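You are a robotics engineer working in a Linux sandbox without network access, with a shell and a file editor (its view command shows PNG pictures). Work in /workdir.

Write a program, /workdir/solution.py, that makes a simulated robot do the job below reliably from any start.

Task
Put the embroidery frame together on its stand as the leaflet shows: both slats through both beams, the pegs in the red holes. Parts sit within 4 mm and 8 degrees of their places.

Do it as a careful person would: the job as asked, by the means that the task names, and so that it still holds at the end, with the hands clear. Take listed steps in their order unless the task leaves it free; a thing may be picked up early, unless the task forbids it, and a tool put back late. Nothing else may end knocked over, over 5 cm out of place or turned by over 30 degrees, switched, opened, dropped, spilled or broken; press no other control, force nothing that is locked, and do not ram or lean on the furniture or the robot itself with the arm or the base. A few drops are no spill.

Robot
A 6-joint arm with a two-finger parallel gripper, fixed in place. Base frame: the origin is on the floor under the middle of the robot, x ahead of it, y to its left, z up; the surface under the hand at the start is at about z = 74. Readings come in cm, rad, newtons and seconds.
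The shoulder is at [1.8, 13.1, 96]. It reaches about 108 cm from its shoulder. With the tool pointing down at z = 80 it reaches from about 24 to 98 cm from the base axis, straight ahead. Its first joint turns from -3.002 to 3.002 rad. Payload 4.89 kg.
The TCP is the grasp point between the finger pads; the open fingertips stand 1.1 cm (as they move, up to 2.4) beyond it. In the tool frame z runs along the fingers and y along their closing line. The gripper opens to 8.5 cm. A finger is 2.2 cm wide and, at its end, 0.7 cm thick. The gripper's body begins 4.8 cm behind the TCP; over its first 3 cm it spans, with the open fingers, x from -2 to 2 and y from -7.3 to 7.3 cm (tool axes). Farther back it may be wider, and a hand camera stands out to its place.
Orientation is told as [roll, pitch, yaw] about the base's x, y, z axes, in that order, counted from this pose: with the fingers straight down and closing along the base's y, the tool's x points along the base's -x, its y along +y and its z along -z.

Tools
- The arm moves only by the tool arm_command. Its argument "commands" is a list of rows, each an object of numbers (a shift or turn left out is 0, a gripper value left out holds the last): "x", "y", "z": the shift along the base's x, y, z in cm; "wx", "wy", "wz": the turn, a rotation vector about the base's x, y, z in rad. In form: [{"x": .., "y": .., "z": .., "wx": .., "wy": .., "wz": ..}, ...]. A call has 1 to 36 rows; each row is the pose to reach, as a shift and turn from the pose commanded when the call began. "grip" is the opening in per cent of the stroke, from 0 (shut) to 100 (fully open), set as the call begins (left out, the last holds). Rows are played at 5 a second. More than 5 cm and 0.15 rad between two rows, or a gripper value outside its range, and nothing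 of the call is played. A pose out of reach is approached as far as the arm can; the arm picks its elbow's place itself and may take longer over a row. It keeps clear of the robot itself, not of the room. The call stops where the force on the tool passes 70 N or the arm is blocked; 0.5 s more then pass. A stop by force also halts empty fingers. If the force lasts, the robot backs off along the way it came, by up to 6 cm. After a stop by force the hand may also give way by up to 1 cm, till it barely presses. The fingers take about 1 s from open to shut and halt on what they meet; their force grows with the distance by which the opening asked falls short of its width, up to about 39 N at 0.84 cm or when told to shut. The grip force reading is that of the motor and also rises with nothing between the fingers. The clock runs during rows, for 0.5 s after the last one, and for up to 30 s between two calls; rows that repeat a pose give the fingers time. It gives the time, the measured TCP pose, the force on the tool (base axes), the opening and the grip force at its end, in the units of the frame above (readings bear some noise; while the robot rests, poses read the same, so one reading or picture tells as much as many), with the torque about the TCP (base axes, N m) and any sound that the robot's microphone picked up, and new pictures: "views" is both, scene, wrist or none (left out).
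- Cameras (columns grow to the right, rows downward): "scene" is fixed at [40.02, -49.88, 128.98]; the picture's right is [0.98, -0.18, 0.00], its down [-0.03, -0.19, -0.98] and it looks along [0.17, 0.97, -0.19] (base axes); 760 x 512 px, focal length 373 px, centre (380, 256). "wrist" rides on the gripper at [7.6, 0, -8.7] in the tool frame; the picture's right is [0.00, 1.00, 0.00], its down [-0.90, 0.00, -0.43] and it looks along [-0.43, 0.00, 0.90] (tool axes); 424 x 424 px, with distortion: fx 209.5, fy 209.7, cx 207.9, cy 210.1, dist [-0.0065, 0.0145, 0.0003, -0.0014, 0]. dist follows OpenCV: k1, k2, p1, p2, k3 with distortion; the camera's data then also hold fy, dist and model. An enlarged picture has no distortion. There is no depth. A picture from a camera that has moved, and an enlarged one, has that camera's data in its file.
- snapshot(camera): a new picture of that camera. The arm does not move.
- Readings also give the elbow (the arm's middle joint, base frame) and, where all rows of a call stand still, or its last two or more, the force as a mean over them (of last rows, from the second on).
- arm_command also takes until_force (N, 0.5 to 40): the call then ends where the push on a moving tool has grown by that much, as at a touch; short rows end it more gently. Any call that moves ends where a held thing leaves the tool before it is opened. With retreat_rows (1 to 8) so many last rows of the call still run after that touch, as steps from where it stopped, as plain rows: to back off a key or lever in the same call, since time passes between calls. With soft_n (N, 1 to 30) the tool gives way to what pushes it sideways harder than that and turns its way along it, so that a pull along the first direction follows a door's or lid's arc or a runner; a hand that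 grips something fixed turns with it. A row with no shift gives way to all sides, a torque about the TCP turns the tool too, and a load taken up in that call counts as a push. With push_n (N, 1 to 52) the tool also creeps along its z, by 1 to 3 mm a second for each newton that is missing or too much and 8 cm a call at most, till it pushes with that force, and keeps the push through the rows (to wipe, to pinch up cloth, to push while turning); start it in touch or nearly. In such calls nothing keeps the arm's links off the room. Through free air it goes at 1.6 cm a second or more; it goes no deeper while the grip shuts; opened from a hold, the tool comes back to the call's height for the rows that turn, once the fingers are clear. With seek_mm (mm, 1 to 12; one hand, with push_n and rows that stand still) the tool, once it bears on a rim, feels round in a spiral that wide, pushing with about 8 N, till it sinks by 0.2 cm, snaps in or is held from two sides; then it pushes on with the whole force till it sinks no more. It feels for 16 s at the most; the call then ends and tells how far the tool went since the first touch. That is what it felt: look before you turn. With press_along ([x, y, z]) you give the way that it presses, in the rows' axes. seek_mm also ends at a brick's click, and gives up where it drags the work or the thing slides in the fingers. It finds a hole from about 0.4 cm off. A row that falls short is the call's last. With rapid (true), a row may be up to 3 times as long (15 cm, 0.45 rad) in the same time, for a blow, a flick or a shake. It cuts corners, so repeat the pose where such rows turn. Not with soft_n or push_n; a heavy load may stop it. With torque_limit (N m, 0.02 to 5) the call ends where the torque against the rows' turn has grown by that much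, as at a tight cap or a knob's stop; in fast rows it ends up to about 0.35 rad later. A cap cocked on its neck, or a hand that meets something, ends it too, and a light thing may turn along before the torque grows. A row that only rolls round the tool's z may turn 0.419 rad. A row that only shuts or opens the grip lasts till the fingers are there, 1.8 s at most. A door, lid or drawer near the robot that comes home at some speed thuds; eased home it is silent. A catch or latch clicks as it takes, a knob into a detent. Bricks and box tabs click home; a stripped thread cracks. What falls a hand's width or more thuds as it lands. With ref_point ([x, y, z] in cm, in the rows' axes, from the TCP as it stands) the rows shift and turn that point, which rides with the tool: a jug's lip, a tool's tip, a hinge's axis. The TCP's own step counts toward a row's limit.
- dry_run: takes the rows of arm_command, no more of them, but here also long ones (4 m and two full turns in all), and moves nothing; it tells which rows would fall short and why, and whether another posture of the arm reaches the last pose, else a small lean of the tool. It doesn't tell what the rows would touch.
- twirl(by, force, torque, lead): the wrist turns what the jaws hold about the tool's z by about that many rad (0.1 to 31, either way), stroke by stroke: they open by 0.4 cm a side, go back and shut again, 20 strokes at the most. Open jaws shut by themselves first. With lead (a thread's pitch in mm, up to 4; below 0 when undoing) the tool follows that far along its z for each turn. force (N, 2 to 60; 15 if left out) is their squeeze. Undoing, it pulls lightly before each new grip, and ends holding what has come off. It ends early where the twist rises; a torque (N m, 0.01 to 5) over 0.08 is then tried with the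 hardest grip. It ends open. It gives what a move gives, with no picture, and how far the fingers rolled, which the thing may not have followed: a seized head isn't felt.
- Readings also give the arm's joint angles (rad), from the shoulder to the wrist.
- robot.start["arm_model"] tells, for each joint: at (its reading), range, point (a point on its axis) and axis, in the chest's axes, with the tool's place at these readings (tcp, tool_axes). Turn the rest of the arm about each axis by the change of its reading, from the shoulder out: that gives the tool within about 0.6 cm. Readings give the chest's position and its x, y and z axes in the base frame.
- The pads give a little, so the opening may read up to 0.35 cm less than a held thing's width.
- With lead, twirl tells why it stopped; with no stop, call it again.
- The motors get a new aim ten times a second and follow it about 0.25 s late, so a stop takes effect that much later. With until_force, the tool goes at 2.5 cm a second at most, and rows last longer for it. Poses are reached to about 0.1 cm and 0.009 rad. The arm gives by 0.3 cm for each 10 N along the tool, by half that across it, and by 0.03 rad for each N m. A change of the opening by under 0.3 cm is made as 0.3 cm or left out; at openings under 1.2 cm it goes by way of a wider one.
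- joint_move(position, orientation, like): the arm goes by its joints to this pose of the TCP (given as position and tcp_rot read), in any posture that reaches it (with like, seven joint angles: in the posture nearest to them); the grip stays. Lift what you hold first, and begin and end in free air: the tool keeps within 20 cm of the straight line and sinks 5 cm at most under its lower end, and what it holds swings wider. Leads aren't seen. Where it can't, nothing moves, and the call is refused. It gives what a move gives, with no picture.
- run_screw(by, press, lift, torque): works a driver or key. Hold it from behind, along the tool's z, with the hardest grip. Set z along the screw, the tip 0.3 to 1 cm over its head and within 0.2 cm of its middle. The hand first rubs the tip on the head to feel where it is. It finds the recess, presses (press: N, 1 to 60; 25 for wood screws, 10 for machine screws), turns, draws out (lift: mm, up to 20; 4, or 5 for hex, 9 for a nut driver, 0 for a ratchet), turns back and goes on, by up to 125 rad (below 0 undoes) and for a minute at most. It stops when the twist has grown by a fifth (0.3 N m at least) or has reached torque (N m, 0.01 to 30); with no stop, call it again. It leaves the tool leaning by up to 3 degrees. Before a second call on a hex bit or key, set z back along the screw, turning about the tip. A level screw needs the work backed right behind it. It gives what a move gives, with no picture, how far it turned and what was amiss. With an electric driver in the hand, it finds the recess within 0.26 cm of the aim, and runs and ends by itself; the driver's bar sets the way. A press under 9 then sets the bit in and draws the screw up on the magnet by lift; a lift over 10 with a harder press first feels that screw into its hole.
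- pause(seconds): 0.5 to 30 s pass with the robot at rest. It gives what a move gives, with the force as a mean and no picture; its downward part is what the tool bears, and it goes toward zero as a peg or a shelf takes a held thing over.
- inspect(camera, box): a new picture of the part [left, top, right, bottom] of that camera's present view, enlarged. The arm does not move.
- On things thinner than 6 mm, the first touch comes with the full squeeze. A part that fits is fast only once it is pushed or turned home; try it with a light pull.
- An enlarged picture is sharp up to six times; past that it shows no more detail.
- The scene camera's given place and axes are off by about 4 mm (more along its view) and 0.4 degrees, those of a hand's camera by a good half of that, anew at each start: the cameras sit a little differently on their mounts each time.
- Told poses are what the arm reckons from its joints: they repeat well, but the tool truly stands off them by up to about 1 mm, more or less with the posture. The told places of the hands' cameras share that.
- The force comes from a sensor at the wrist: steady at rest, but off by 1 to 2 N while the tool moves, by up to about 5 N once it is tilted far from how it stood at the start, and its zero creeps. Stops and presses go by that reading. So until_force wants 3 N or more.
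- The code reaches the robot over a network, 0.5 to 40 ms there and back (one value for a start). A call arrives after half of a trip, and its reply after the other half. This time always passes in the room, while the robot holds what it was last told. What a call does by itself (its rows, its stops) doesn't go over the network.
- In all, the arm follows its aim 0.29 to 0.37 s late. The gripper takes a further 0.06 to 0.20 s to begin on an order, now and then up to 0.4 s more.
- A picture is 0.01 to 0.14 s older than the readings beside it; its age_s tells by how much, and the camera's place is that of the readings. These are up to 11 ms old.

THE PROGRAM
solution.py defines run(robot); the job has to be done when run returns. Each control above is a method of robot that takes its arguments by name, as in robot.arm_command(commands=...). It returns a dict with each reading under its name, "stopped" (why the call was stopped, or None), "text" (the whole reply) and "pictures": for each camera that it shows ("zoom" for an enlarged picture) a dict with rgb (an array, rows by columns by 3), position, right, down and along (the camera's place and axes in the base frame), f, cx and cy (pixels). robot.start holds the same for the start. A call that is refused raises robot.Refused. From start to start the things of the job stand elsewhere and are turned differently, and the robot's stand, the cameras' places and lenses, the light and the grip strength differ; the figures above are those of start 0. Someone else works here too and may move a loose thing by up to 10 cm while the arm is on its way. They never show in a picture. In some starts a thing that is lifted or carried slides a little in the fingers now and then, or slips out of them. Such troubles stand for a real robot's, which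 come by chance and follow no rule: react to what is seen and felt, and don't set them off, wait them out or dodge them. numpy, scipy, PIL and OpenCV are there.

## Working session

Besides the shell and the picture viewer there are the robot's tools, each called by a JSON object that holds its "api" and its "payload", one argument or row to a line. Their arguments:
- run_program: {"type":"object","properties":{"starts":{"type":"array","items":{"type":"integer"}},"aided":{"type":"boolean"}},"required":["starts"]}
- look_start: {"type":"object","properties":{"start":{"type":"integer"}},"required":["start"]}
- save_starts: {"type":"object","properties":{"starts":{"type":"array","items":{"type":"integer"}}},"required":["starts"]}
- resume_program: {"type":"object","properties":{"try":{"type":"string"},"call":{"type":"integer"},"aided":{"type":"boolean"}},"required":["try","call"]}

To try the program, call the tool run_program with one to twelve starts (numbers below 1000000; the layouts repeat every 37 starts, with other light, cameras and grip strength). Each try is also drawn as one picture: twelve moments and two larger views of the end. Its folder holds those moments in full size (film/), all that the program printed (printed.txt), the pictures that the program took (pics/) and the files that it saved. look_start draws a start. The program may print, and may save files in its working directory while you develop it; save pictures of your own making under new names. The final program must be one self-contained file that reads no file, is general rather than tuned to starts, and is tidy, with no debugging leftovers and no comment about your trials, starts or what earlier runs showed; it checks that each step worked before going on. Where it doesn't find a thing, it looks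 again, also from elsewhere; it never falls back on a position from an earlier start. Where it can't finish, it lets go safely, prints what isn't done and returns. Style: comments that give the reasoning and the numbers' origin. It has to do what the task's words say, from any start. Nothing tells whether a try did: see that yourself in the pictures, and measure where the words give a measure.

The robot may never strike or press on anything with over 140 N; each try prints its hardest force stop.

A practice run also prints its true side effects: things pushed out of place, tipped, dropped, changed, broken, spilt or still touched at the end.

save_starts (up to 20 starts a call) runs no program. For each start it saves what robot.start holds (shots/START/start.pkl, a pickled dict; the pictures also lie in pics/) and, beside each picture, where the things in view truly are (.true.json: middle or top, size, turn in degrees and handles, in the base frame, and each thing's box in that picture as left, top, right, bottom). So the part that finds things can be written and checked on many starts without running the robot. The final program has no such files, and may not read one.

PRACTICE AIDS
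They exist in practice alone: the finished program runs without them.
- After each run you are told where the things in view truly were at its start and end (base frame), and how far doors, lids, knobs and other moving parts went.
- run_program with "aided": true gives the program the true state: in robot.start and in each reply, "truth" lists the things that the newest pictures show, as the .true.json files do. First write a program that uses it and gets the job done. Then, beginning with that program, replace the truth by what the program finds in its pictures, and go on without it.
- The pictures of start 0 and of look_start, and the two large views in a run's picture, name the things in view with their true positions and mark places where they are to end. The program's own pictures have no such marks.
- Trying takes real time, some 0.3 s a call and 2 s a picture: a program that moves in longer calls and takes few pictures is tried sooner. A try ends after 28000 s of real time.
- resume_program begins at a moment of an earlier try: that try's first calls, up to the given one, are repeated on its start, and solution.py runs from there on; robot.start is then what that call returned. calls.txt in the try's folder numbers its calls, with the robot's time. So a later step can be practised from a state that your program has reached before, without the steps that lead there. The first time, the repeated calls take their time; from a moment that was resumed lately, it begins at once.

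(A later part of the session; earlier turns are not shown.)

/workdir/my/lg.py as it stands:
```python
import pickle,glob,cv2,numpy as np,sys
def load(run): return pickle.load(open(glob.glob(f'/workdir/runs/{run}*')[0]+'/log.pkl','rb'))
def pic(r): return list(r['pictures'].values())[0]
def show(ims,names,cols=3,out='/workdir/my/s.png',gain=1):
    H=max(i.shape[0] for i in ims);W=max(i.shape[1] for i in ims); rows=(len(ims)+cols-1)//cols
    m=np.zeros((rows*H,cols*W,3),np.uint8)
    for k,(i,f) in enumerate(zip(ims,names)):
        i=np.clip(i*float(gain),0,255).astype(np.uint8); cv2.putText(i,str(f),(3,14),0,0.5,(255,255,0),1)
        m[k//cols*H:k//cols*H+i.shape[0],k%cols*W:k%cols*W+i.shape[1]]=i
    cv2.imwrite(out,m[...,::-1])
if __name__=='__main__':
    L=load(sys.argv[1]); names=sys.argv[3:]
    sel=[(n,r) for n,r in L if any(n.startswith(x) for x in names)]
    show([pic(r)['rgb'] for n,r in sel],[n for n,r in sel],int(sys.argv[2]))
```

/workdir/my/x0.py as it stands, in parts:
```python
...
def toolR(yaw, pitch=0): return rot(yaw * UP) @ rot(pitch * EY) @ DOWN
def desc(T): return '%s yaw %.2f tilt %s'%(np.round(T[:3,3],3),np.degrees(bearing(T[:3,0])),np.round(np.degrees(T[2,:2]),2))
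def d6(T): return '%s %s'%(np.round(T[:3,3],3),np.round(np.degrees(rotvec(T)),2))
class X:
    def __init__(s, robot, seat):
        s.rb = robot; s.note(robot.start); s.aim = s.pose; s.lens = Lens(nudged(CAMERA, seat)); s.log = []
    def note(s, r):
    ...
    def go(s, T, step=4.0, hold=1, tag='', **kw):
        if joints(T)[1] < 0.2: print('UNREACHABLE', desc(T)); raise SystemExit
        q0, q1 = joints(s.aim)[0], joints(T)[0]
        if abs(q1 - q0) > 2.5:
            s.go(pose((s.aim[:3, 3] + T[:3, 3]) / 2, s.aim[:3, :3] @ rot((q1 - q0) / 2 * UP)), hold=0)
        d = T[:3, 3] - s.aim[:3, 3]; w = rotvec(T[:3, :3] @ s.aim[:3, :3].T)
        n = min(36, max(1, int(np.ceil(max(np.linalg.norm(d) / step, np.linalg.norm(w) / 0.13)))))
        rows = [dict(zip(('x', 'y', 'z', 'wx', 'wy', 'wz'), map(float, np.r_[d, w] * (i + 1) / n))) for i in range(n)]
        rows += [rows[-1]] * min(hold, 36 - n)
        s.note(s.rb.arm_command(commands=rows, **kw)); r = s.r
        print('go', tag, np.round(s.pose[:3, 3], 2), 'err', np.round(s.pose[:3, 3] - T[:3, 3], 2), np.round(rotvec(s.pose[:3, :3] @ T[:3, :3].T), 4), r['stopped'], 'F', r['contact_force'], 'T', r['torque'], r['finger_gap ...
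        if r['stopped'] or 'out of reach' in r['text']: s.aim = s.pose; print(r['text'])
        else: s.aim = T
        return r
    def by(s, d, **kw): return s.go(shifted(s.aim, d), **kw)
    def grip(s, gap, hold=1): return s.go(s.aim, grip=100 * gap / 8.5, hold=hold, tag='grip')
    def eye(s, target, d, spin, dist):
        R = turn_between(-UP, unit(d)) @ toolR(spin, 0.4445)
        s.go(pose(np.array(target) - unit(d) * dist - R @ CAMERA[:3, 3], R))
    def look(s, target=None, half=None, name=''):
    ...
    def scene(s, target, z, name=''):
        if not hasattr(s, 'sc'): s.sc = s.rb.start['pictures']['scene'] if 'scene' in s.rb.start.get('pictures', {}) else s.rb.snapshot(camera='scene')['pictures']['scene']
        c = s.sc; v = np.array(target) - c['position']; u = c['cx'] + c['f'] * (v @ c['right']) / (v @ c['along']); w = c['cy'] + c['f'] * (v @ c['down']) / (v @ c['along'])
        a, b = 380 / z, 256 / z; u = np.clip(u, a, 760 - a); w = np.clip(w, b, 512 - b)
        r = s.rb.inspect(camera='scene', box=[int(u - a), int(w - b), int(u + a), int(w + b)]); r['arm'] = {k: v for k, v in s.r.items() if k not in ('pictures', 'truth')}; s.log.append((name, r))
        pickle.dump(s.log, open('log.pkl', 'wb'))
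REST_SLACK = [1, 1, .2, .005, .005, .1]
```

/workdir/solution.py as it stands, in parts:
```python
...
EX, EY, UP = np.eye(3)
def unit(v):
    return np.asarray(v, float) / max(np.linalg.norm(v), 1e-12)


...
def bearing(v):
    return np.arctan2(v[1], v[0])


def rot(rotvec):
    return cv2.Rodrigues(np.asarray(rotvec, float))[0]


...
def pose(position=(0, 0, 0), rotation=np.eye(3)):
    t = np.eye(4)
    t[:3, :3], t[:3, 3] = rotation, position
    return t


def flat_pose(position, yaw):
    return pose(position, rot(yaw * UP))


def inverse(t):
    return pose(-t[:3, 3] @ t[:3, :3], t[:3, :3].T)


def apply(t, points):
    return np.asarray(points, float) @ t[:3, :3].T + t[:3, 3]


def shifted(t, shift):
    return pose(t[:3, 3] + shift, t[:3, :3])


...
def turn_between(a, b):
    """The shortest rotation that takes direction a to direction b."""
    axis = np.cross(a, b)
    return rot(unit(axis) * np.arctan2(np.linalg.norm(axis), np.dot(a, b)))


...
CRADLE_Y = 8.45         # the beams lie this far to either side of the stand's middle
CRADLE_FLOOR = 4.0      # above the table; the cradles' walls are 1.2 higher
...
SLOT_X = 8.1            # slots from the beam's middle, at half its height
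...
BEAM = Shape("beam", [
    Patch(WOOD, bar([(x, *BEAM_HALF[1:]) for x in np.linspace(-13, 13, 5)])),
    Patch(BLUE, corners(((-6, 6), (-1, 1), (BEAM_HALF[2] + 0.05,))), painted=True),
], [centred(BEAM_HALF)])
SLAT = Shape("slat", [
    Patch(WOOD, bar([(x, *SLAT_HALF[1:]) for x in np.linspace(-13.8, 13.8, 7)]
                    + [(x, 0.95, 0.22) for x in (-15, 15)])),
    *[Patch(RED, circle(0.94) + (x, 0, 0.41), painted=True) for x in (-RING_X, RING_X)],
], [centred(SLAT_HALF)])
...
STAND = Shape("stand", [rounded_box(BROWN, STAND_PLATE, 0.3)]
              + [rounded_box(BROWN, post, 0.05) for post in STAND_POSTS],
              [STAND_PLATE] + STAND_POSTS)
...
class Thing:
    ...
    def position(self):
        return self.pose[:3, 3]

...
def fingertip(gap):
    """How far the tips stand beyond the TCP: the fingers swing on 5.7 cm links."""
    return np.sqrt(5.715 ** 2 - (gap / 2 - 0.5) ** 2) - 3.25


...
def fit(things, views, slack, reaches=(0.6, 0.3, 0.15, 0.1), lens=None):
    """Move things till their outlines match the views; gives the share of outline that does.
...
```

View /workdir/my/s.png

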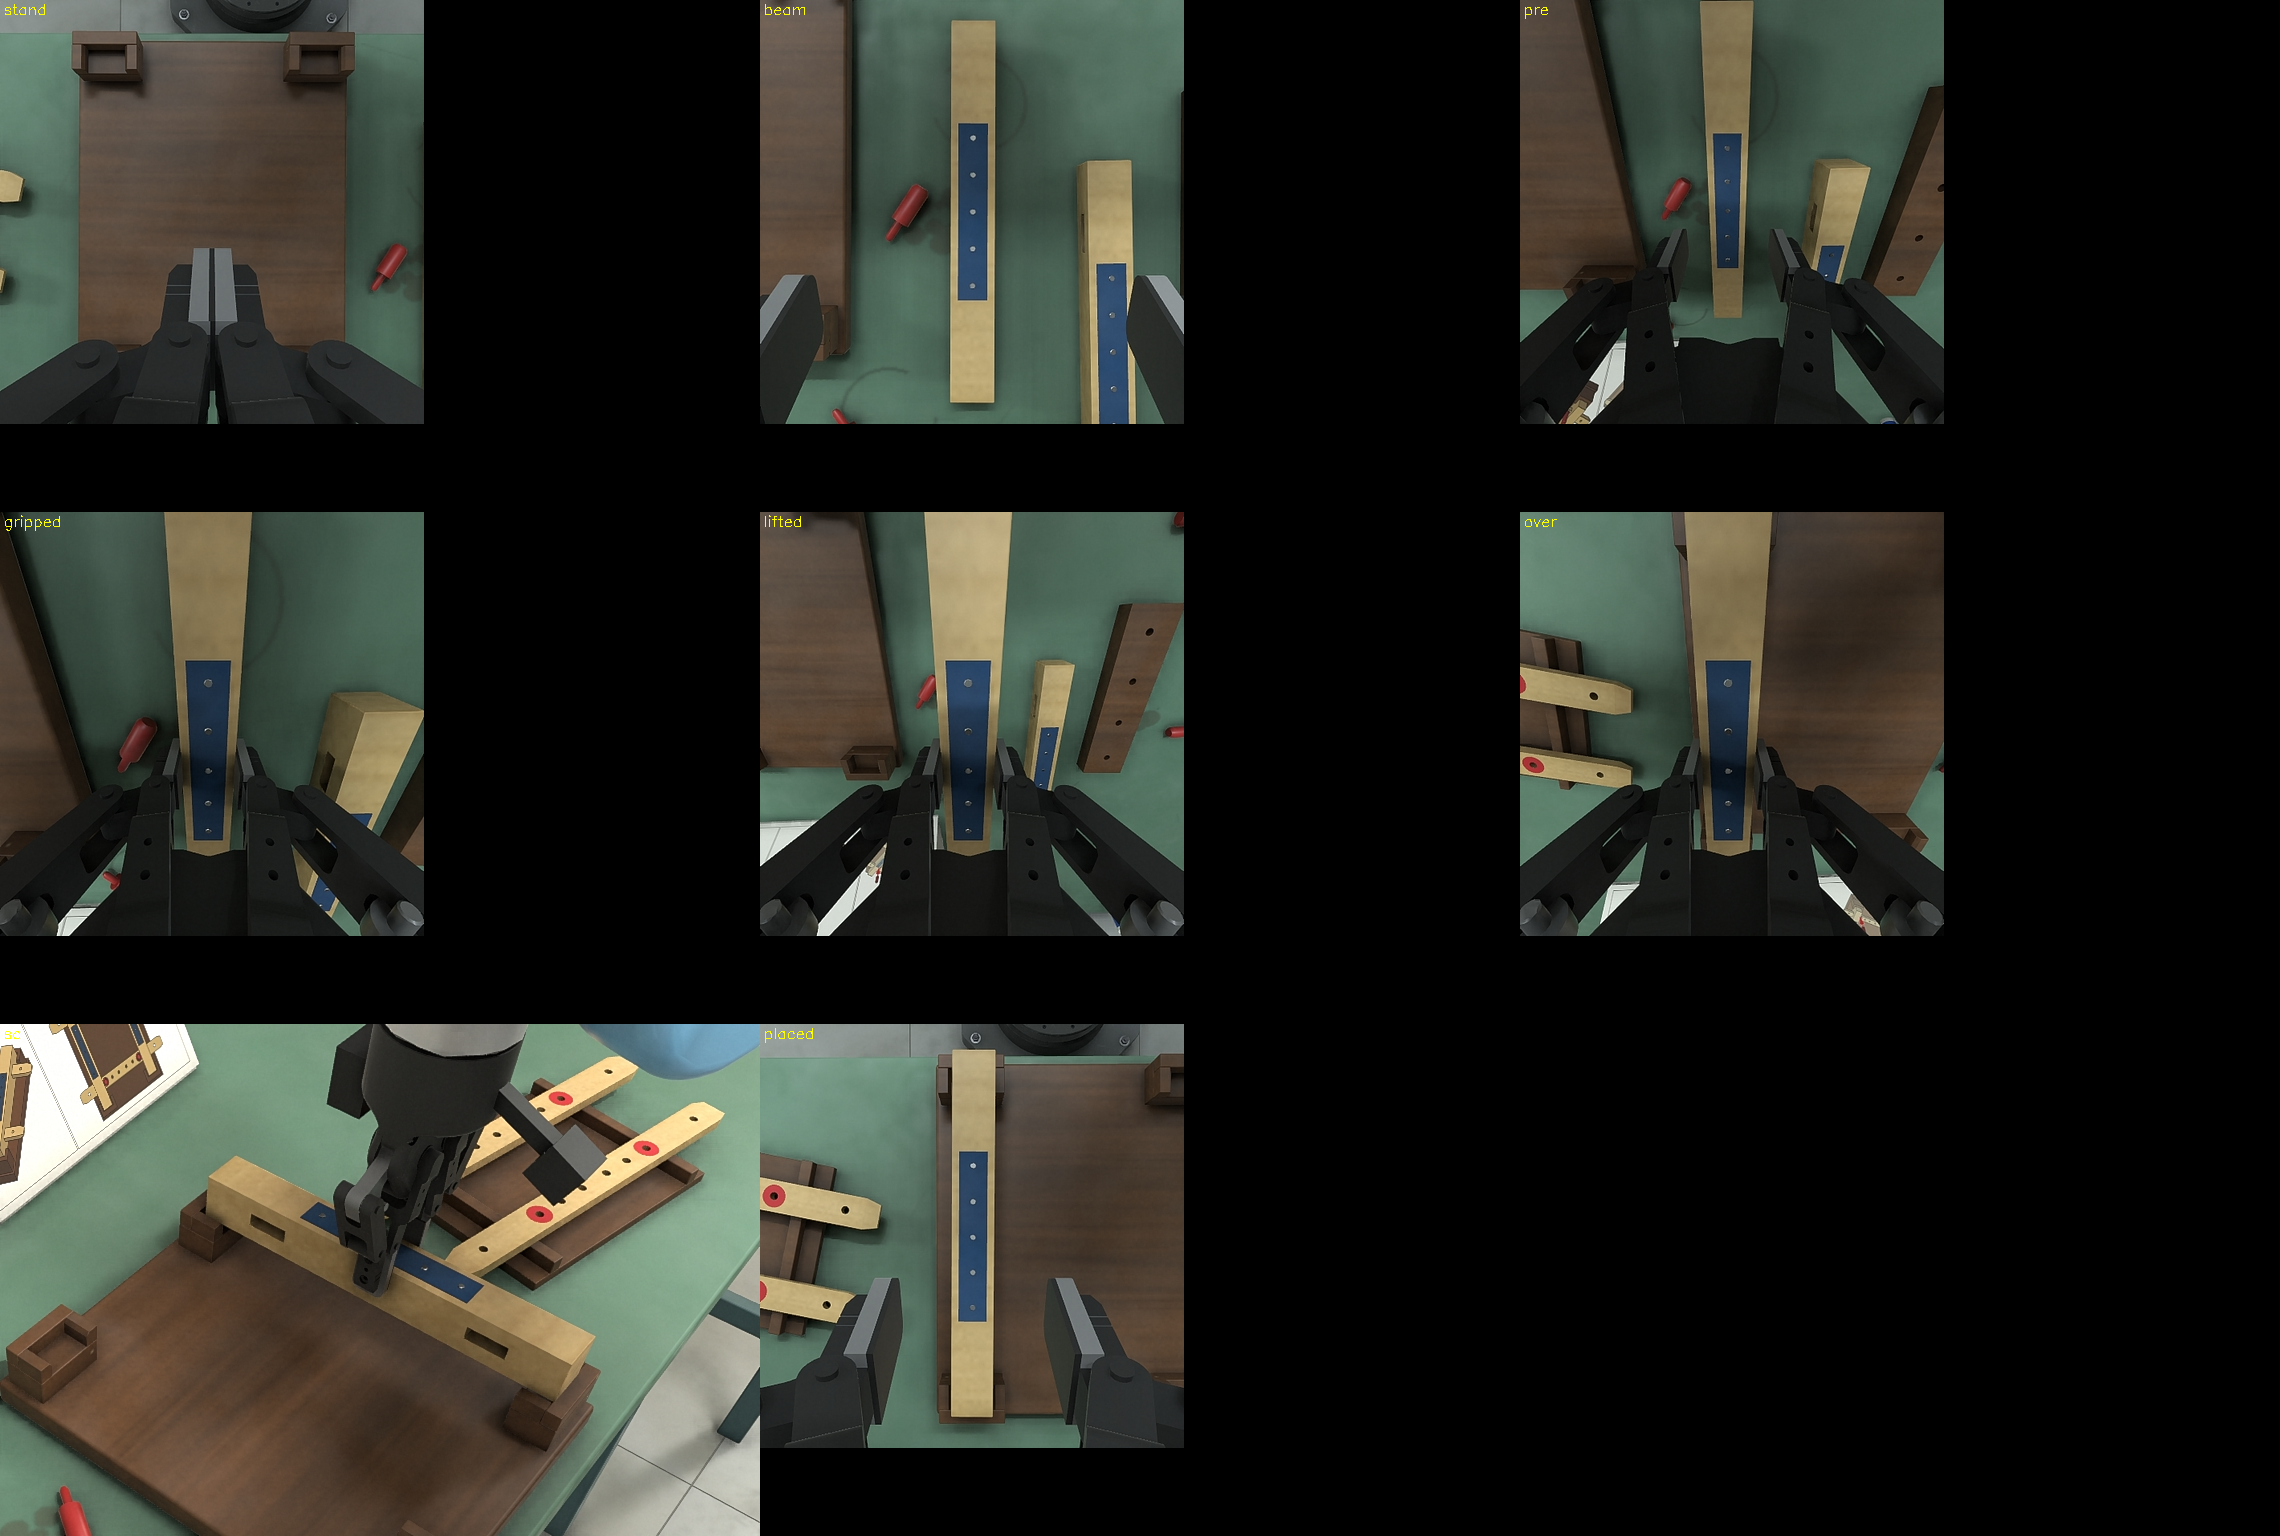

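```bash
cd /workdir && python3 - <<'E'
s=open('my/x0.py').read()
s=s.replace("s.aim = s.pose; print(r['text'])","s.aim = s.pose").replace("r['stopped'], 'F'","(r['stopped'] or '')[:40], 'F'")
s+='''
def about(T, p, w): return pose(p) @ pose((0,0,0), rot(w)) @ pose(-np.array(p)) @ T
HS=[.3, .3, .3, .03, .03, .03]
'''
open('my/x0.py','w').write(s)
E
cat > my/e4.py <<'E'
def run(robot):
    a = X(robot, [-0.02, 0.27, -0.2, 0.0002, -0.0013, 0.0016]); D = np.radians
    st = Thing(STAND, flat_pose([51.11, 35.03, 74], D(44.56)))
    a.eye(st.position, -UP, D(45), 38); v1 = a.look(st.position, 19, 'stand'); print(fit([st], [v1], REST_SLACK), desc(st.pose))
    beams = []
    for (c, y), side in zip([([40,52.8,75.6], 45), ([40,66.2,75.6], 46)], (-1, 1)):
        b = Thing(BEAM, flat_pose(c, D(y)))
        G = pose([b.position[0], b.position[1], 75.3 + fingertip(3)], toolR(bearing(b.axis)))
        a.go(shifted(G, [0, 0, 10]), grip=70); v = a.look(name='pre'); print(fit([b], [v], REST_SLACK), desc(b.pose))
        G = pose([b.position[0], b.position[1], 75.3 + fingertip(3)], toolR(bearing(b.axis)))
        a.go(G, until_force=6, grip=55); a.grip(0)
        H = inverse(a.pose) @ b.pose; print('H', d6(H))
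        a.by([0, 0, 12])
        goal = st.pose @ pose([0, side * CRADLE_Y, CRADLE_FLOOR + 1.55]); T = goal @ inverse(H)
        a.go(shifted(T, [0, 0, 8])); b.pose = a.pose @ H; v = a.look(name='over'); print(fit([b], [v], HS), desc(b.pose)); H = inverse(a.pose) @ b.pose; print('H', d6(H))
        ex, ey = st.pose[:3, 0], st.pose[:3, 1]
        T = about(shifted(goal @ inverse(H), 0.6 * UP - 0.35 * ex), apply(goal, [13, 0, -0.95]), D(3) * ey)
        a.go(shifted(T, 1.2 * UP)); a.go(T, until_force=4, step=0.3); print('   ', d6(inverse(goal) @ a.pose @ H))
        a.by(0.8 * ex, until_force=3.5, step=0.1, tag='wall'); print('   ', d6(inverse(goal) @ a.pose @ H), apply(inverse(goal) @ a.pose @ H, [13, 0, -1.55]))
        T = about(a.pose, apply(a.pose @ H, [13, 0, -1.55]), -D(3) * ey)
        a.go(T, until_force=5, step=0.1, tag='level'); print('   ', d6(inverse(goal) @ a.pose @ H))
        a.by([0, 0, -1.5], until_force=5, step=0.15, tag='down'); print('   ', d6(inverse(goal) @ a.pose @ H))
        a.grip(4.5); a.by([0, 0, 10]); b.pose = goal; beams.append(b)
    vs = []
    a.go(a.aim, grip=100)
    a.eye(st.position + 5 * UP, -UP, bearing(ex), 38); vs.append(a.look(st.position + 4 * UP, 18, 'top'))
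    a.eye(st.position + 5 * UP, -UP + 0.9 * ey, bearing(ey), 38); vs.append(a.look(st.position + 4 * UP, 18, 'both'))
    for sx in (-1, 1): a.look(apply(beams[0].pose, [sx * 9.5, -1.5, 0]), 4, 'slot')
    for b in beams: print(fit([b], vs, HS), d6(inverse(st.pose) @ b.pose))
    for (c, y), sx in zip([([69.6, 9.7, 76.3], 124), ([76.3, 14.1, 76.3], 124)], (-1, 1)):
        s = Thing(SLAT, flat_pose(c, D(y)))
        a.eye(s.position, -UP, D(124), 33); v = a.look(s.position, 17, 'slat'); print(fit([s], [v], REST_SLACK), desc(s.pose))
        G = pose(s.position - 12.4 * s.axis + UP * (fingertip(2.6) - 0.9), toolR(bearing(s.axis) + np.pi))
        a.go(shifted(G, [0, 0, 6]), grip=55); a.go(G, until_force=5); a.grip(0)
        H = inverse(a.pose) @ s.pose; print('H', d6(H)); v = a.look(name='sgrip'); print(fit([s], [v], HS), d6(inverse(a.pose) @ s.pose))
        a.by([0, 0, 8]); s.pose = a.pose @ H; v = a.look(name='slift'); print(fit([s], [v], HS), d6(inverse(a.pose) @ s.pose))
        p0, p1 = (apply(b.pose, [sx * SLOT_X, 0, 0]) for b in beams); d = unit(p1 - p0)
        goal = pose((p0 + p1) / 2, turn_between(ey, d) @ st.pose[:3, :3] @ rot(np.pi / 2 * UP))
        a.go(shifted(goal @ inverse(H), -25.7 * d + 5 * UP)); a.go(shifted(goal @ inverse(H), -25.7 * d))
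        s.pose = a.pose @ H; v = a.look(name='spre'); print(fit([s], [v], HS), d6(inverse(a.pose) @ s.pose)); H = inverse(a.pose) @ s.pose
        a.go(shifted(goal @ inverse(H), -25.5 * d))
        a.scene(p0, 6, 'sc')
        for x in (-24, -22, -16, -8.7, -7, -5, -2, 0):
            a.go(shifted(goal @ inverse(H), x * d), until_force=4, step=0.5); print('   ', x, d6(inverse(goal) @ a.pose @ H), np.round(apply(inverse(goal) @ a.pose @ H, [15, 0, 0]), 2))
            if x == -8.7 or a.r['stopped']: a.scene(p1, 6, 'sc')
            if a.r['stopped']: break
        a.grip(3.4); a.by([0, 0, 10]); a.go(a.aim, grip=100); s.pose = goal
        a.eye(goal[:3, 3], -UP, bearing(ey), 34); v = a.look(goal[:3, 3], 17, 'sdone'); print(fit([s], [v], HS), d6(inverse(st.pose) @ s.pose))
E
cat src/[0-3]*.py my/x0.py my/e4.py > solution.py
```

```text
(no output)
```

{"api": "run_program", "payload": {
  "starts": [6],
  "aided": true
}}

```text
start 6: the program ran to its end; ended at 163 s after 95 calls; force stops 0; side effects: none; picture: runs/008_start6/film.png
truly, at the start (base frame, cm): frame stand middle [51.2, 35.0, 76.6], turned -45.0 degrees; frame beam middle [40.0, 52.8, 75.6], turned -45.0 degrees; frame beam middle [40.0, 66.2, 75.6], turned -44.0 degrees; frame slat middle [69.6, 9.7, 76.3], turned -56.0 degrees; frame slat middle [76.3, 14.1, 76.3], turned -56.0 degrees; frame peg middle [57.9, 58.2, 74.7], turned 170.0 degrees; frame peg middle [23.9, 76.4, 74.7], turned 51.0 degrees; frame peg middle [14.3, 56.0, 74.7], turned 53.0 degrees; frame peg middle [43.6, 49.3, 74.7], turned -78.0 degrees; slat rest middle [72.9, 11.9, 74.9], turned -56.0 degrees
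truly, at the end (base frame, cm): frame stand middle [51.2, 35.0, 76.6], turned -45.0 degrees; frame beam middle [57.2, 29.1, 79.6], turned -45.0 degrees; frame beam middle [45.1, 41.0, 79.6], turned -45.0 degrees; frame slat middle [45.4, 29.4, 79.5], turned -44.0 degrees; frame slat middle [56.8, 40.8, 79.5], turned -45.0 degrees; frame peg middle [57.9, 58.2, 74.7], turned 170.0 degrees; frame peg middle [23.9, 76.4, 74.7], turned 51.0 degrees; frame peg middle [14.3, 56.0, 74.7], turned 53.0 degrees; frame peg middle [43.6, 49.3, 74.7], turned -78.0 degrees; frame leaflet middle [80.5, 57.4, 87.3], turned -42.0 degrees; peg block middle [28.0, 66.2, 75.0], turned -45.0 degrees
0027]  F [-0.7, -0.1, -0.1] T [-0.03, -0.13, 0.02] 2.6 39.4
0.9857142857142858 [12.294  0.078  1.459] [-1.7992e+02 -6.2000e-01 -6.0000e-02]
go  [83.51 14.01 80.94] err [-0.02 -0.    0.04] [0.0043 0.0051 0.0057]  F [-0.8, 0.4, -0.7] T [-0.08, -0.15, 0.02] 2.6 40.1
go  [82.44 15.   80.92] err [-0.04 -0.08  0.02] [0.0022 0.003  0.0057]  F [-0.1, -0.4, -0.3] T [-0.03, -0.11, 0.04] 2.6 40.0
    -24 [-24.025   0.15    0.063] [ 0.03 -0.21  0.33] [-9.03  0.24  0.12]
go  [80.99 16.46 80.92] err [-0.08 -0.04  0.01] [0.0036 0.0044 0.0037]  F [-0.5, 0.1, -0.2] T [-0.05, -0.12, 0.01] 2.6 40.2
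    -22 [-21.964   0.129   0.082] [ 0.03 -0.32  0.21] [-6.96  0.19  0.17]
go  [76.77 20.75 80.96] err [-0.08 -0.01  0.04] [0.0036 0.0044 0.0057]  F [-0.8, -0.3, -1.4] T [-0.1, -0.23, 0.05] 2.6 40.1
    -16 [-15.947   0.136   0.106] [ 0.03 -0.32  0.33] [-0.95  0.22  0.19]
go  [71.69 25.88 80.96] err [-0.02 -0.07  0.02] [0.0036 0.0044 0.0057]  F [-0.4, -0.9, -0.4] T [0.07, -0.13, 0.01] 2.6 39.7
    -8.7 [-8.727  0.138  0.086] [ 0.03 -0.32  0.33] [6.27 0.22 0.17]
go  [70.47 27.16 80.93] err [-0.05  0.   -0.02] [0.0022 0.0058 0.0057]  F [-0.3, -0.7, -1.6] T [0.0, -0.1, 0.02] 2.6 40.1
    -7 [-6.959  0.108  0.051] [ 0.15 -0.32  0.33] [8.04 0.19 0.14]
go  [69.06 28.54 80.95] err [-0.05 -0.04 -0.  ] [0.0036 0.0044 0.0057]  F [-0.6, -0.3, -0.1] T [-0.01, -0.15, 0.0] 2.6 39.9
    -5 [-4.986  0.136  0.066] [ 0.03 -0.32  0.33] [10.01  0.22  0.15]
go  [66.91 30.66 80.94] err [-0.09 -0.05 -0.02] [0.0029 0.0065 0.0057]  F [-0.1, -0.5, -2.2] T [-0.09, -0.23, -0.05] 2.6 39.7
    -2 [-1.966  0.176  0.06 ] [ 0.15 -0.38  0.33] [13.03  0.26  0.16]
go  [65.51 32.11 80.96] err [-0.08 -0.03 -0.01] [0.0022 0.0058 0.0057]  F [0.5, -0.8, -0.9] T [0.01, 0.0, 0.04] 2.6 40.0
    0 [0.048 0.151 0.062] [ 0.15 -0.32  0.33] [15.05  0.24  0.15]
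go grip [65.51 32.11 80.96] err [-0.08 -0.03 -0.01] [0.0029 0.0065 0.0057]  F [0.5, -0.4, 0.2] T [0.05, 0.06, 0.0] 3.44 0.1
go  [65.51 32.11 90.99] err [-0.08 -0.03  0.02] [0.0036 0.0044 0.0057]  F [-0.8, -0.6, 0.0] T [0.08, -0.12, 0.0] 3.44 0.0
go  [65.51 32.11 91.  ] err [-0.08 -0.03  0.03] [0.0022 0.0058 0.0057]  F [-0.6, -0.7, 0.0] T [0.09, -0.09, 0.0] 8.53 0.0
go  [60.12 37.58 96.68] err [-0.06 -0.02 -0.01] [-0.0028  0.0016 -0.0007]  F [-0.2, 0.0, -0.3] T [0.0, -0.04, 0.02] 8.53 0.1
go  [ 54.69  43.06 102.45] err [-0.07 -0.01  0.03] [-0.003  -0.0005  0.0027]  F [-2.1, -0.5, -0.2] T [0.04, -0.28, 0.14] 8.53 0.0
0.7777777777777778 [7.997 0.161 5.368] [ 0.16 -0.   90.53]
```

```bash
cd /workdir && cat runs/008_start6/printed.txt | cut -c1-230; python3 my/lg.py 008 4 s top both
```

```text
go  [ 53.28  37.23 100.84] err [-0.02  0.01 -0.03] [-0.0015 -0.0036  0.0003]  F [-0.9, -0.8, -0.6] T [0.08, -0.08, 0.0] 8.53 0.2
0.9029850746268657 [51.113 35.026 73.993] yaw 44.67 tilt [-0.06  0.04]
go  [39.98 52.8  87.67] err [-0.02  0.   -0.01] [-0.0007  0.0035 -0.0014]  F [-0.7, -0.8, -0.3] T [0.12, -0.09, 0.02] 5.92 0.0
0.9874213836477987 [40.    52.768 75.412] yaw 44.82 tilt [-0.02  0.  ]
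go  [40.   52.79 77.67] err [-0.    0.02 -0.01] [-0.0007  0.0035  0.0017]  F [-0.3, -0.8, 0.7] T [0.12, -0.05, 0.01] 4.71 0.0
go grip [40.   52.79 77.69] err [-0.    0.02  0.01] [-0.0014 -0.0014  0.0017]  F [0.2, -0.3, 0.2] T [0.17, -0.11, -0.01] 3.01 39.9
H [ 0.016 -0.011  2.278] [ 1.5000e-01 -1.7998e+02  1.8000e-01]
go  [40.   52.78 89.63] err [-0.    0.01 -0.05] [-0.0028  0.      0.0017]  F [0.1, -0.1, -1.1] T [0.01, 0.01, 0.01] 3.01 39.9
go  [57.07 29.   89.8 ] err [ 0.01 -0.04 -0.02] [0.0014 0.0005 0.0026]  F [-0.9, 0.1, -1.2] T [-0.02, -0.12, 0.01] 3.01 40.0
0.9844961240310077 [57.044 28.966 87.597] yaw 44.80 tilt [0.08 0.05]
H [ 0.042 -0.005  2.203] [-1.8000e-01  1.7992e+02 -8.0000e-02]
go  [57.   28.93 84.27] err [ 0.01 -0.03  0.04] [-0.0007 -0.0032  0.0024]  F [-0.6, -0.7, -2.0] T [0.09, -0.09, 0.02] 3.01 39.6
go  [57.   28.91 83.03] err [ 0.01 -0.05 -0.  ] [-0.0007 -0.0032  0.0024]  F [-0.3, -0.6, -1.5] T [0.09, -0.04, 0.01] 3.01 39.6
    [-0.279 -0.046  1.295] [-0.16  2.9   0.13]
go wall [57.36 29.34 83.04] err [-0.2  -0.18  0.01] [-0.0008 -0.0046  0.0005] stopped in row 9: the force on the tool  F [-1.4, -0.3, -1.1] T [-0.04, -0.17, -0.01] 3.01 40.5
    [0.282 0.004 1.305] [-0.22  2.84  0.02] [ 1.31889961e+01  1.87693527e-03 -8.87418624e-01]
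go level [57.25 29.2  82.39] err [0.04 0.01 0.02] [-0.0051  0.0053  0.    ]  F [-0.9, -0.7, -1.0] T [0.02, -0.03, 0.02] 3.01 40.0
    [ 0.205 -0.018  0.65 ] [-0.21  0.26  0.02]
go down [57.23 29.18 81.67] err [ 0.02 -0.01  0.8 ] [0.002 0.001 0.   ] stopped in row 8: the force on the tool  F [-0.1, 0.3, 0.0] T [-0.08, -0.04, 0.04] 3.01 40.0
    [ 0.195 -0.014 -0.07 ] [-0.1  -0.2   0.02]
go grip [57.23 29.18 81.67] err [0. 0. 0.] [0. 0. 0.]  F [-0.3, 0.3, 0.4] T [-0.04, -0.04, 0.01] 4.53 0.0
go  [57.19 29.18 91.64] err [-0.04  0.   -0.03] [0. 0. 0.]  F [-1.3, 0.1, -0.1] T [-0.01, -0.18, 0.0] 4.53 0.0
go  [39.97 66.19 87.65] err [-0.03 -0.01 -0.03] [-0.0022  0.0049 -0.0059]  F [-1.0, -0.8, 0.1] T [0.12, -0.15, 0.01] 5.92 0.1
0.99375 [39.927 66.174 75.426] yaw 45.96 tilt [-0.04 -0.  ]
go  [39.96 66.13 77.71] err [ 0.03 -0.04  0.03] [-0.0008  0.0035 -0.0052]  F [-1.0, -0.5, 0.7] T [0.07, -0.14, 0.02] 4.71 0.1
go grip [39.95 66.13 77.72] err [ 0.02 -0.04  0.04] [-0.0008  0.0035 -0.0032]  F [-0.7, -0.5, 0.7] T [0.22, -0.27, 0.0] 3.01 39.4
H [-0.022  0.043  2.294] [  0.28 179.87   0.18]
go  [39.89 66.18 89.61] err [-0.04  0.01 -0.07] [-0.0022  0.0049 -0.0052]  F [-0.8, 0.4, -1.7] T [-0.06, -0.12, 0.0] 3.01 39.5
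go  [45.16 41.01 89.82] err [-0.04  0.02 -0.02] [-0.0031  0.0023  0.0005]  F [-0.3, 0.4, -1.4] T [-0.07, -0.03, 0.01] 3.01 39.2
0.984375 [45.177 41.023 87.566] yaw 44.65 tilt [-0.21 -0.01]
H [-0.037 -0.007  2.254] [  0.2  179.81   0.2 ]
go  [45.05 40.96 84.34] err [-0.02  0.03  0.04] [ 0.0022  0.0011 -0.0006]  F [-0.2, -0.4, -0.4] T [0.07, -0.04, 0.01] 3.01 40.5
go  [45.04 40.98 83.12] err [-0.03  0.05  0.02] [ 0.0022  0.0011 -0.0006]  F [-0.6, 0.0, -2.0] T [0.0, -0.09, 0.02] 3.01 40.2
    [-0.229  0.063  1.319] [ 0.13  2.96 -0.03]
go wall [45.34 41.26 83.06] err [-0.29 -0.23 -0.04] [-0.0007  0.0025 -0.0025] stopped in row 8: the force on the tool  F [-0.5, -0.9, -1.3] T [0.08, -0.01, 0.01] 3.01 39.2
    [0.175 0.049 1.26 ] [ 0.08  3.13 -0.14] [13.07046942  0.01900021 -0.99775293]
go level [45.23 41.12 82.45] err [0.05 0.01 0.07] [-0.0047  0.0015  0.    ]  F [-0.4, -0.7, -0.6] T [0.0, 0.04, 0.02] 3.01 39.9
    [0.107 0.021 0.648] [-0.05  0.38 -0.14]
go down [45.23 41.13 81.71] err [0.05 0.02 0.83] [ 0.0002 -0.0035  0.    ] stopped in row 8: the force on the tool  F [-0.8, -0.5, 2.6] T [-0.15, 0.16, 0.11] 3.01 39.8
    [ 0.13   0.028 -0.092] [-0.05 -0.02 -0.14]
go grip [45.23 41.13 81.7 ] err [ 0.    0.   -0.01] [0. 0. 0.]  F [-0.4, 0.0, 0.2] T [0.0, -0.04, 0.02] 4.53 0.1
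go  [45.21 41.13 91.74] err [-0.02  0.    0.03] [-0.0049  0.0036  0.    ]  F [0.3, -0.7, -0.2] T [0.1, 0.04, 0.0] 4.53 0.1
go  [45.21 41.13 91.74] err [-0.02  0.    0.03] [-0.0049  0.0036  0.    ]  F [0.2, -0.7, -0.2] T [0.08, 0.03, 0.0] 8.53 0.1
go  [ 53.25  37.15 105.88] err [-0.06 -0.05  0.02] [-0.0005  0.003   0.0034]  F [0.0, -0.6, -0.9] T [0.05, 0.06, -0.06] 8.53 0.0
go  [ 62.1   23.85 101.03] err [-0.04 -0.02  0.  ] [-0.0032 -0.0005  0.0011]  F [-0.1, 0.3, 1.3] T [-0.08, -0.04, 0.0] 8.53 0.1
0.9246231155778895 [ 0.152 -8.374  5.548] [-0.    0.01 -0.02]
0.9346590909090909 [0.143 8.526 5.602] [ 0.01  0.14 -0.11]
go  [67.83 12.23 98.18] err [-0.04 -0.03  0.01] [-0.0039 -0.0005  0.0029]  F [-1.3, -0.1, -1.4] T [-0.07, -0.21, 0.08] 8.53 0.1
1.0 [69.487  9.749 76.107] yaw 123.44 tilt [0.11 0.  ]
go  [72.11  5.81 90.91] err [ 0.01 -0.02  0.03] [-0.0007  0.0049 -0.0008]  F [-1.3, 0.3, -0.1] T [-0.07, -0.16, 0.07] 8.53 0.0
go  [76.33 -0.62 83.61] err [ 0.01 -0.02  0.02] [ 0.0033  0.0022 -0.0009]  F [-1.4, -0.4, 0.9] T [0.05, -0.19, 0.01] 4.71 0.1
go  [76.26 -0.61 77.58] err [-0.06 -0.01 -0.01] [0.0033 0.0022 0.0011]  F [-0.5, -0.6, 0.5] T [0.08, -0.06, 0.02] 4.71 0.1
go grip [76.26 -0.62 77.6 ] err [-0.06 -0.02  0.01] [0.0033 0.0022 0.0011]  F [-0.7, -0.6, 0.6] T [0.08, -0.08, 0.03] 2.6 39.6
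H [12.378  0.077  1.543] [-1.8e+02 -1.0e-01 -1.9e-01]
1.0 [12.328  0.104  1.441] [-1.7996e+02 -8.0000e-01  1.3000e-01]
go  [76.28 -0.64 85.59] err [-0.04 -0.04 -0.  ] [0.0017 0.0011 0.0011]  F [-1.6, 0.1, -0.5] T [-0.06, -0.25, 0.0] 2.6 39.6
1.0 [12.327  0.098  1.446] [-1.7993e+02 -7.5000e-01  1.4000e-01]
go  [72.14  2.33 85.92] err [-0.01 -0.05  0.  ] [0.0028 0.0043 0.0005]  F [0.0, -0.3, -0.4] T [0.01, -0.04, 0.0] 2.6 40.0
go  [72.12  2.31 80.91] err [-0.03 -0.07 -0.01] [0.0028 0.0043 0.0005]  F [-0.1, -0.2, 0.0] T [-0.03, -0.05, 0.01] 2.6 39.7
1.0 [12.328  0.095  1.445] [-1.7992e+02 -7.3000e-01  1.2000e-01]
go  [72.    2.6  80.87] err [-0.02 -0.01  0.01] [ 0.0035 -0.0015  0.0025]  F [-0.5, -0.2, -0.1] T [0.0, -0.11, 0.01] 2.6 39.6
go  [70.93  3.71 80.85] err [-0.03  0.04 -0.02] [ 0.0035 -0.0016 -0.0015]  F [-0.1, 0.2, -0.6] T [-0.02, -0.14, -0.12] 2.6 40.2
    -24 [-2.3949e+01 -2.4000e-02 -1.0000e-03] [-0.21 -0.08 -0.08] [-8.95 -0.05  0.02]
go  [69.53  5.08 80.89] err [-0.03 -0.02  0.01] [0.0007 0.0013 0.0026]  F [0.5, -0.3, 0.0] T [-0.01, -0.16, -0.15] 2.6 39.5
    -22 [-21.99    0.063   0.029] [ 0.02 -0.08  0.15] [-6.99  0.1   0.05]
go  [65.33  9.35 80.92] err [-0.01 -0.01  0.01] [0.0014 0.0034 0.0046]  F [-0.2, -0.8, -0.4] T [0.09, -0.17, -0.11] 2.6 40.1
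    -16 [-15.998   0.071   0.054] [ 0.08 -0.19  0.26] [-1.    0.14  0.1 ]
go  [60.16 14.54 80.94] err [-0.04 -0.01 -0.  ] [0.0007 0.0041 0.0056]  F [0.0, -0.7, -0.4] T [0.06, -0.1, -0.02] 2.6 39.9
    -8.7 [-8.672  0.109  0.038] [ 0.14 -0.19  0.32] [6.33 0.19 0.09]
go  [59.01 15.78 80.97] err [0.   0.02 0.02] [0.0007 0.0041 0.0026]  F [0.6, 0.1, -0.5] T [-0.1, -0.13, -0.13] 2.6 40.0
    -7 [-6.982  0.017  0.059] [ 0.14 -0.19  0.15] [8.02 0.06 0.11]
go  [57.6  17.19 80.96] err [ 0.    0.01 -0.  ] [0.0007 0.0041 0.0046]  F [0.7, 0.1, -1.1] T [-0.08, -0.06, -0.09] 2.6 39.1
    -5 [-4.988  0.052  0.04 ] [ 0.14 -0.19  0.26] [10.01  0.12  0.09]
go  [55.48 19.23 80.97] err [-0.01 -0.08 -0.01] [0.0007 0.0041 0.0026]  F [0.5, 0.0, -0.4] T [-0.03, -0.08, -0.12] 2.6 39.8
    -2 [-2.047  0.099  0.035] [ 0.14 -0.19  0.15] [12.95  0.14  0.09]
go  [54.08 20.65 80.98] err [-0.   -0.08 -0.01] [0.0007 0.0041 0.0046]  F [1.1, -0.5, -1.8] T [0.0, -0.01, -0.1] 2.6 40.3
    0 [-0.053  0.12   0.035] [ 0.14 -0.19  0.26] [14.95  0.19  0.09]
go grip [54.08 20.65 80.98] err [-0.   -0.08 -0.01] [0.0007 0.0041 0.0026]  F [0.2, -0.5, -0.4] T [0.07, 0.03, 0.0] 3.44 0.1
go  [53.97 20.67 90.99] err [-0.11 -0.06  0.  ] [0.0007 0.0041 0.0046]  F [-0.9, -0.4, -0.1] T [0.06, -0.13, 0.01] 3.44 0.2
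go  [53.98 20.67 90.99] err [-0.1  -0.06  0.  ] [0.0007 0.0041 0.0046]  F [-0.7, -0.4, 0.0] T [0.07, -0.1, 0.0] 8.53 0.0
go  [48.64 26.19 96.74] err [-0.02 -0.02  0.02] [0.0021 0.0031 0.0023]  F [-0.1, -0.4, -0.4] T [0.06, -0.02, 0.01] 8.53 0.1
go  [ 43.19  31.6  102.49] err [-0.04 -0.09  0.03] [-0.0087 -0.0048 -0.0028]  F [-1.3, -1.1, -1.3] T [0.09, -0.21, 0.12] 8.53 0.2
0.7922705314009661 [-8.156  0.071  5.375] [ 2.000e-01 -1.000e-02  9.028e+01]
go  [74.54 16.61 98.14] err [-0.03 -0.05 -0.03] [-0.0069 -0.0014  0.0005]  F [-1.8, -0.5, -0.5] T [0.04, -0.22, 0.14] 8.53 0.0
0.9903846153846154 [76.18  14.173 76.088] yaw 123.43 tilt [0.07 0.  ]
go  [78.73 10.23 90.88] err [-0.06 -0.01  0.  ] [ 0.0005  0.0059 -0.0012]  F [-1.0, -0.6, -0.3] T [0.05, -0.13, 0.09] 8.53 0.1
go  [82.93  3.83 83.57] err [-0.08  0.01 -0.01] [0.0042 0.0028 0.0043]  F [-0.6, 0.9, 0.1] T [-0.13, -0.09, 0.01] 4.71 0.0
go  [82.93  3.84 77.57] err [-0.08  0.02 -0.01] [0.0042 0.0028 0.0063]  F [0.2, -0.6, 0.7] T [0.09, 0.02, 0.02] 4.71 0.0
go grip [82.93  3.84 77.57] err [-0.08  0.02 -0.01] [0.0042 0.0028 0.0063]  F [0.2, -0.7, 0.9] T [0.1, 0.01, 0.01] 2.6 39.9
H [12.334  0.137  1.544] [-180.     -0.57   -0.35]
0.9928571428571429 [12.295  0.083  1.448] [-1.7992e+02 -6.4000e-01  2.0000e-02]
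go  [82.95  3.85 85.56] err [-0.06  0.03 -0.02] [0.0025 0.0017 0.0063]  F [-0.5, 0.3, -0.7] T [-0.09, -0.1, 0.0] 2.6 40.1
1.0 [12.294  0.08   1.461] [-1.7993e+02 -6.2000e-01 -4.0000e-02]
go  [83.55 13.84 85.99] err [-0.11  0.05  0.05] [ 0.0052  0.0039 -0.0027]  F [0.0, -0.5, 0.0] T [0.02, -0.05, 0.0] 2.6 40.0
go  [83.6  13.78 80.94] err [-0.06 -0.01 -0.  ] [ 0.0052  0.0039 -0.0027]  F [-0.7, -0.1, -0.1] T [-0.03, -0.13, 0.02] 2.6 39.4
0.9857142857142858 [12.294  0.078  1.459] [-1.7992e+02 -6.2000e-01 -6.0000e-02]
go  [83.51 14.01 80.94] err [-0.02 -0.    0.04] [0.0043 0.0051 0.0057]  F [-0.8, 0.4, -0.7] T [-0.08, -0.15, 0.02] 2.6 40.1
go  [82.44 15.   80.92] err [-0.04 -0.08  0.02] [0.0022 0.003  0.0057]  F [-0.1, -0.4, -0.3] T [-0.03, -0.11, 0.04] 2.6 40.0
    -24 [-24.025   0.15    0.063] [ 0.03 -0.21  0.33] [-9.03  0.24  0.12]
go  [80.99 16.46 80.92] err [-0.08 -0.04  0.01] [0.0036 0.0044 0.0037]  F [-0.5, 0.1, -0.2] T [-0.05, -0.12, 0.01] 2.6 40.2
    -22 [-21.964   0.129   0.082] [ 0.03 -0.32  0.21] [-6.96  0.19  0.17]
go  [76.77 20.75 80.96] err [-0.08 -0.01  0.04] [0.0036 0.0044 0.0057]  F [-0.8, -0.3, -1.4] T [-0.1, -0.23, 0.05] 2.6 40.1
    -16 [-15.947   0.136   0.106] [ 0.03 -0.32  0.33] [-0.95  0.22  0.19]
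go  [71.69 25.88 80.96] err [-0.02 -0.07  0.02] [0.0036 0.0044 0.0057]  F [-0.4, -0.9, -0.4] T [0.07, -0.13, 0.01] 2.6 39.7
    -8.7 [-8.727  0.138  0.086] [ 0.03 -0.32  0.33] [6.27 0.22 0.17]
go  [70.47 27.16 80.93] err [-0.05  0.   -0.02] [0.0022 0.0058 0.0057]  F [-0.3, -0.7, -1.6] T [0.0, -0.1, 0.02] 2.6 40.1
    -7 [-6.959  0.108  0.051] [ 0.15 -0.32  0.33] [8.04 0.19 0.14]
go  [69.06 28.54 80.95] err [-0.05 -0.04 -0.  ] [0.0036 0.0044 0.0057]  F [-0.6, -0.3, -0.1] T [-0.01, -0.15, 0.0] 2.6 39.9
    -5 [-4.986  0.136  0.066] [ 0.03 -0.32  0.33] [10.01  0.22  0.15]
go  [66.91 30.66 80.94] err [-0.09 -0.05 -0.02] [0.0029 0.0065 0.0057]  F [-0.1, -0.5, -2.2] T [-0.09, -0.23, -0.05] 2.6 39.7
    -2 [-1.966  0.176  0.06 ] [ 0.15 -0.38  0.33] [13.03  0.26  0.16]
go  [65.51 32.11 80.96] err [-0.08 -0.03 -0.01] [0.0022 0.0058 0.0057]  F [0.5, -0.8, -0.9] T [0.01, 0.0, 0.04] 2.6 40.0
    0 [0.048 0.151 0.062] [ 0.15 -0.32  0.33] [15.05  0.24  0.15]
go grip [65.51 32.11 80.96] err [-0.08 -0.03 -0.01] [0.0029 0.0065 0.0057]  F [0.5, -0.4, 0.2] T [0.05, 0.06, 0.0] 3.44 0.1
go  [65.51 32.11 90.99] err [-0.08 -0.03  0.02] [0.0036 0.0044 0.0057]  F [-0.8, -0.6, 0.0] T [0.08, -0.12, 0.0] 3.44 0.0
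go  [65.51 32.11 91.  ] err [-0.08 -0.03  0.03] [0.0022 0.0058 0.0057]  F [-0.6, -0.7, 0.0] T [0.09, -0.09, 0.0] 8.53 0.0
go  [60.12 37.58 96.68] err [-0.06 -0.02 -0.01] [-0.0028  0.0016 -0.0007]  F [-0.2, 0.0, -0.3] T [0.0, -0.04, 0.02] 8.53 0.1
go  [ 54.69  43.06 102.45] err [-0.07 -0.01  0.03] [-0.003  -0.0005  0.0027]  F [-2.1, -0.5, -0.2] T [0.04, -0.28, 0.14] 8.53 0.0
0.7777777777777778 [7.997 0.161 5.368] [ 0.16 -0.   90.53]
```

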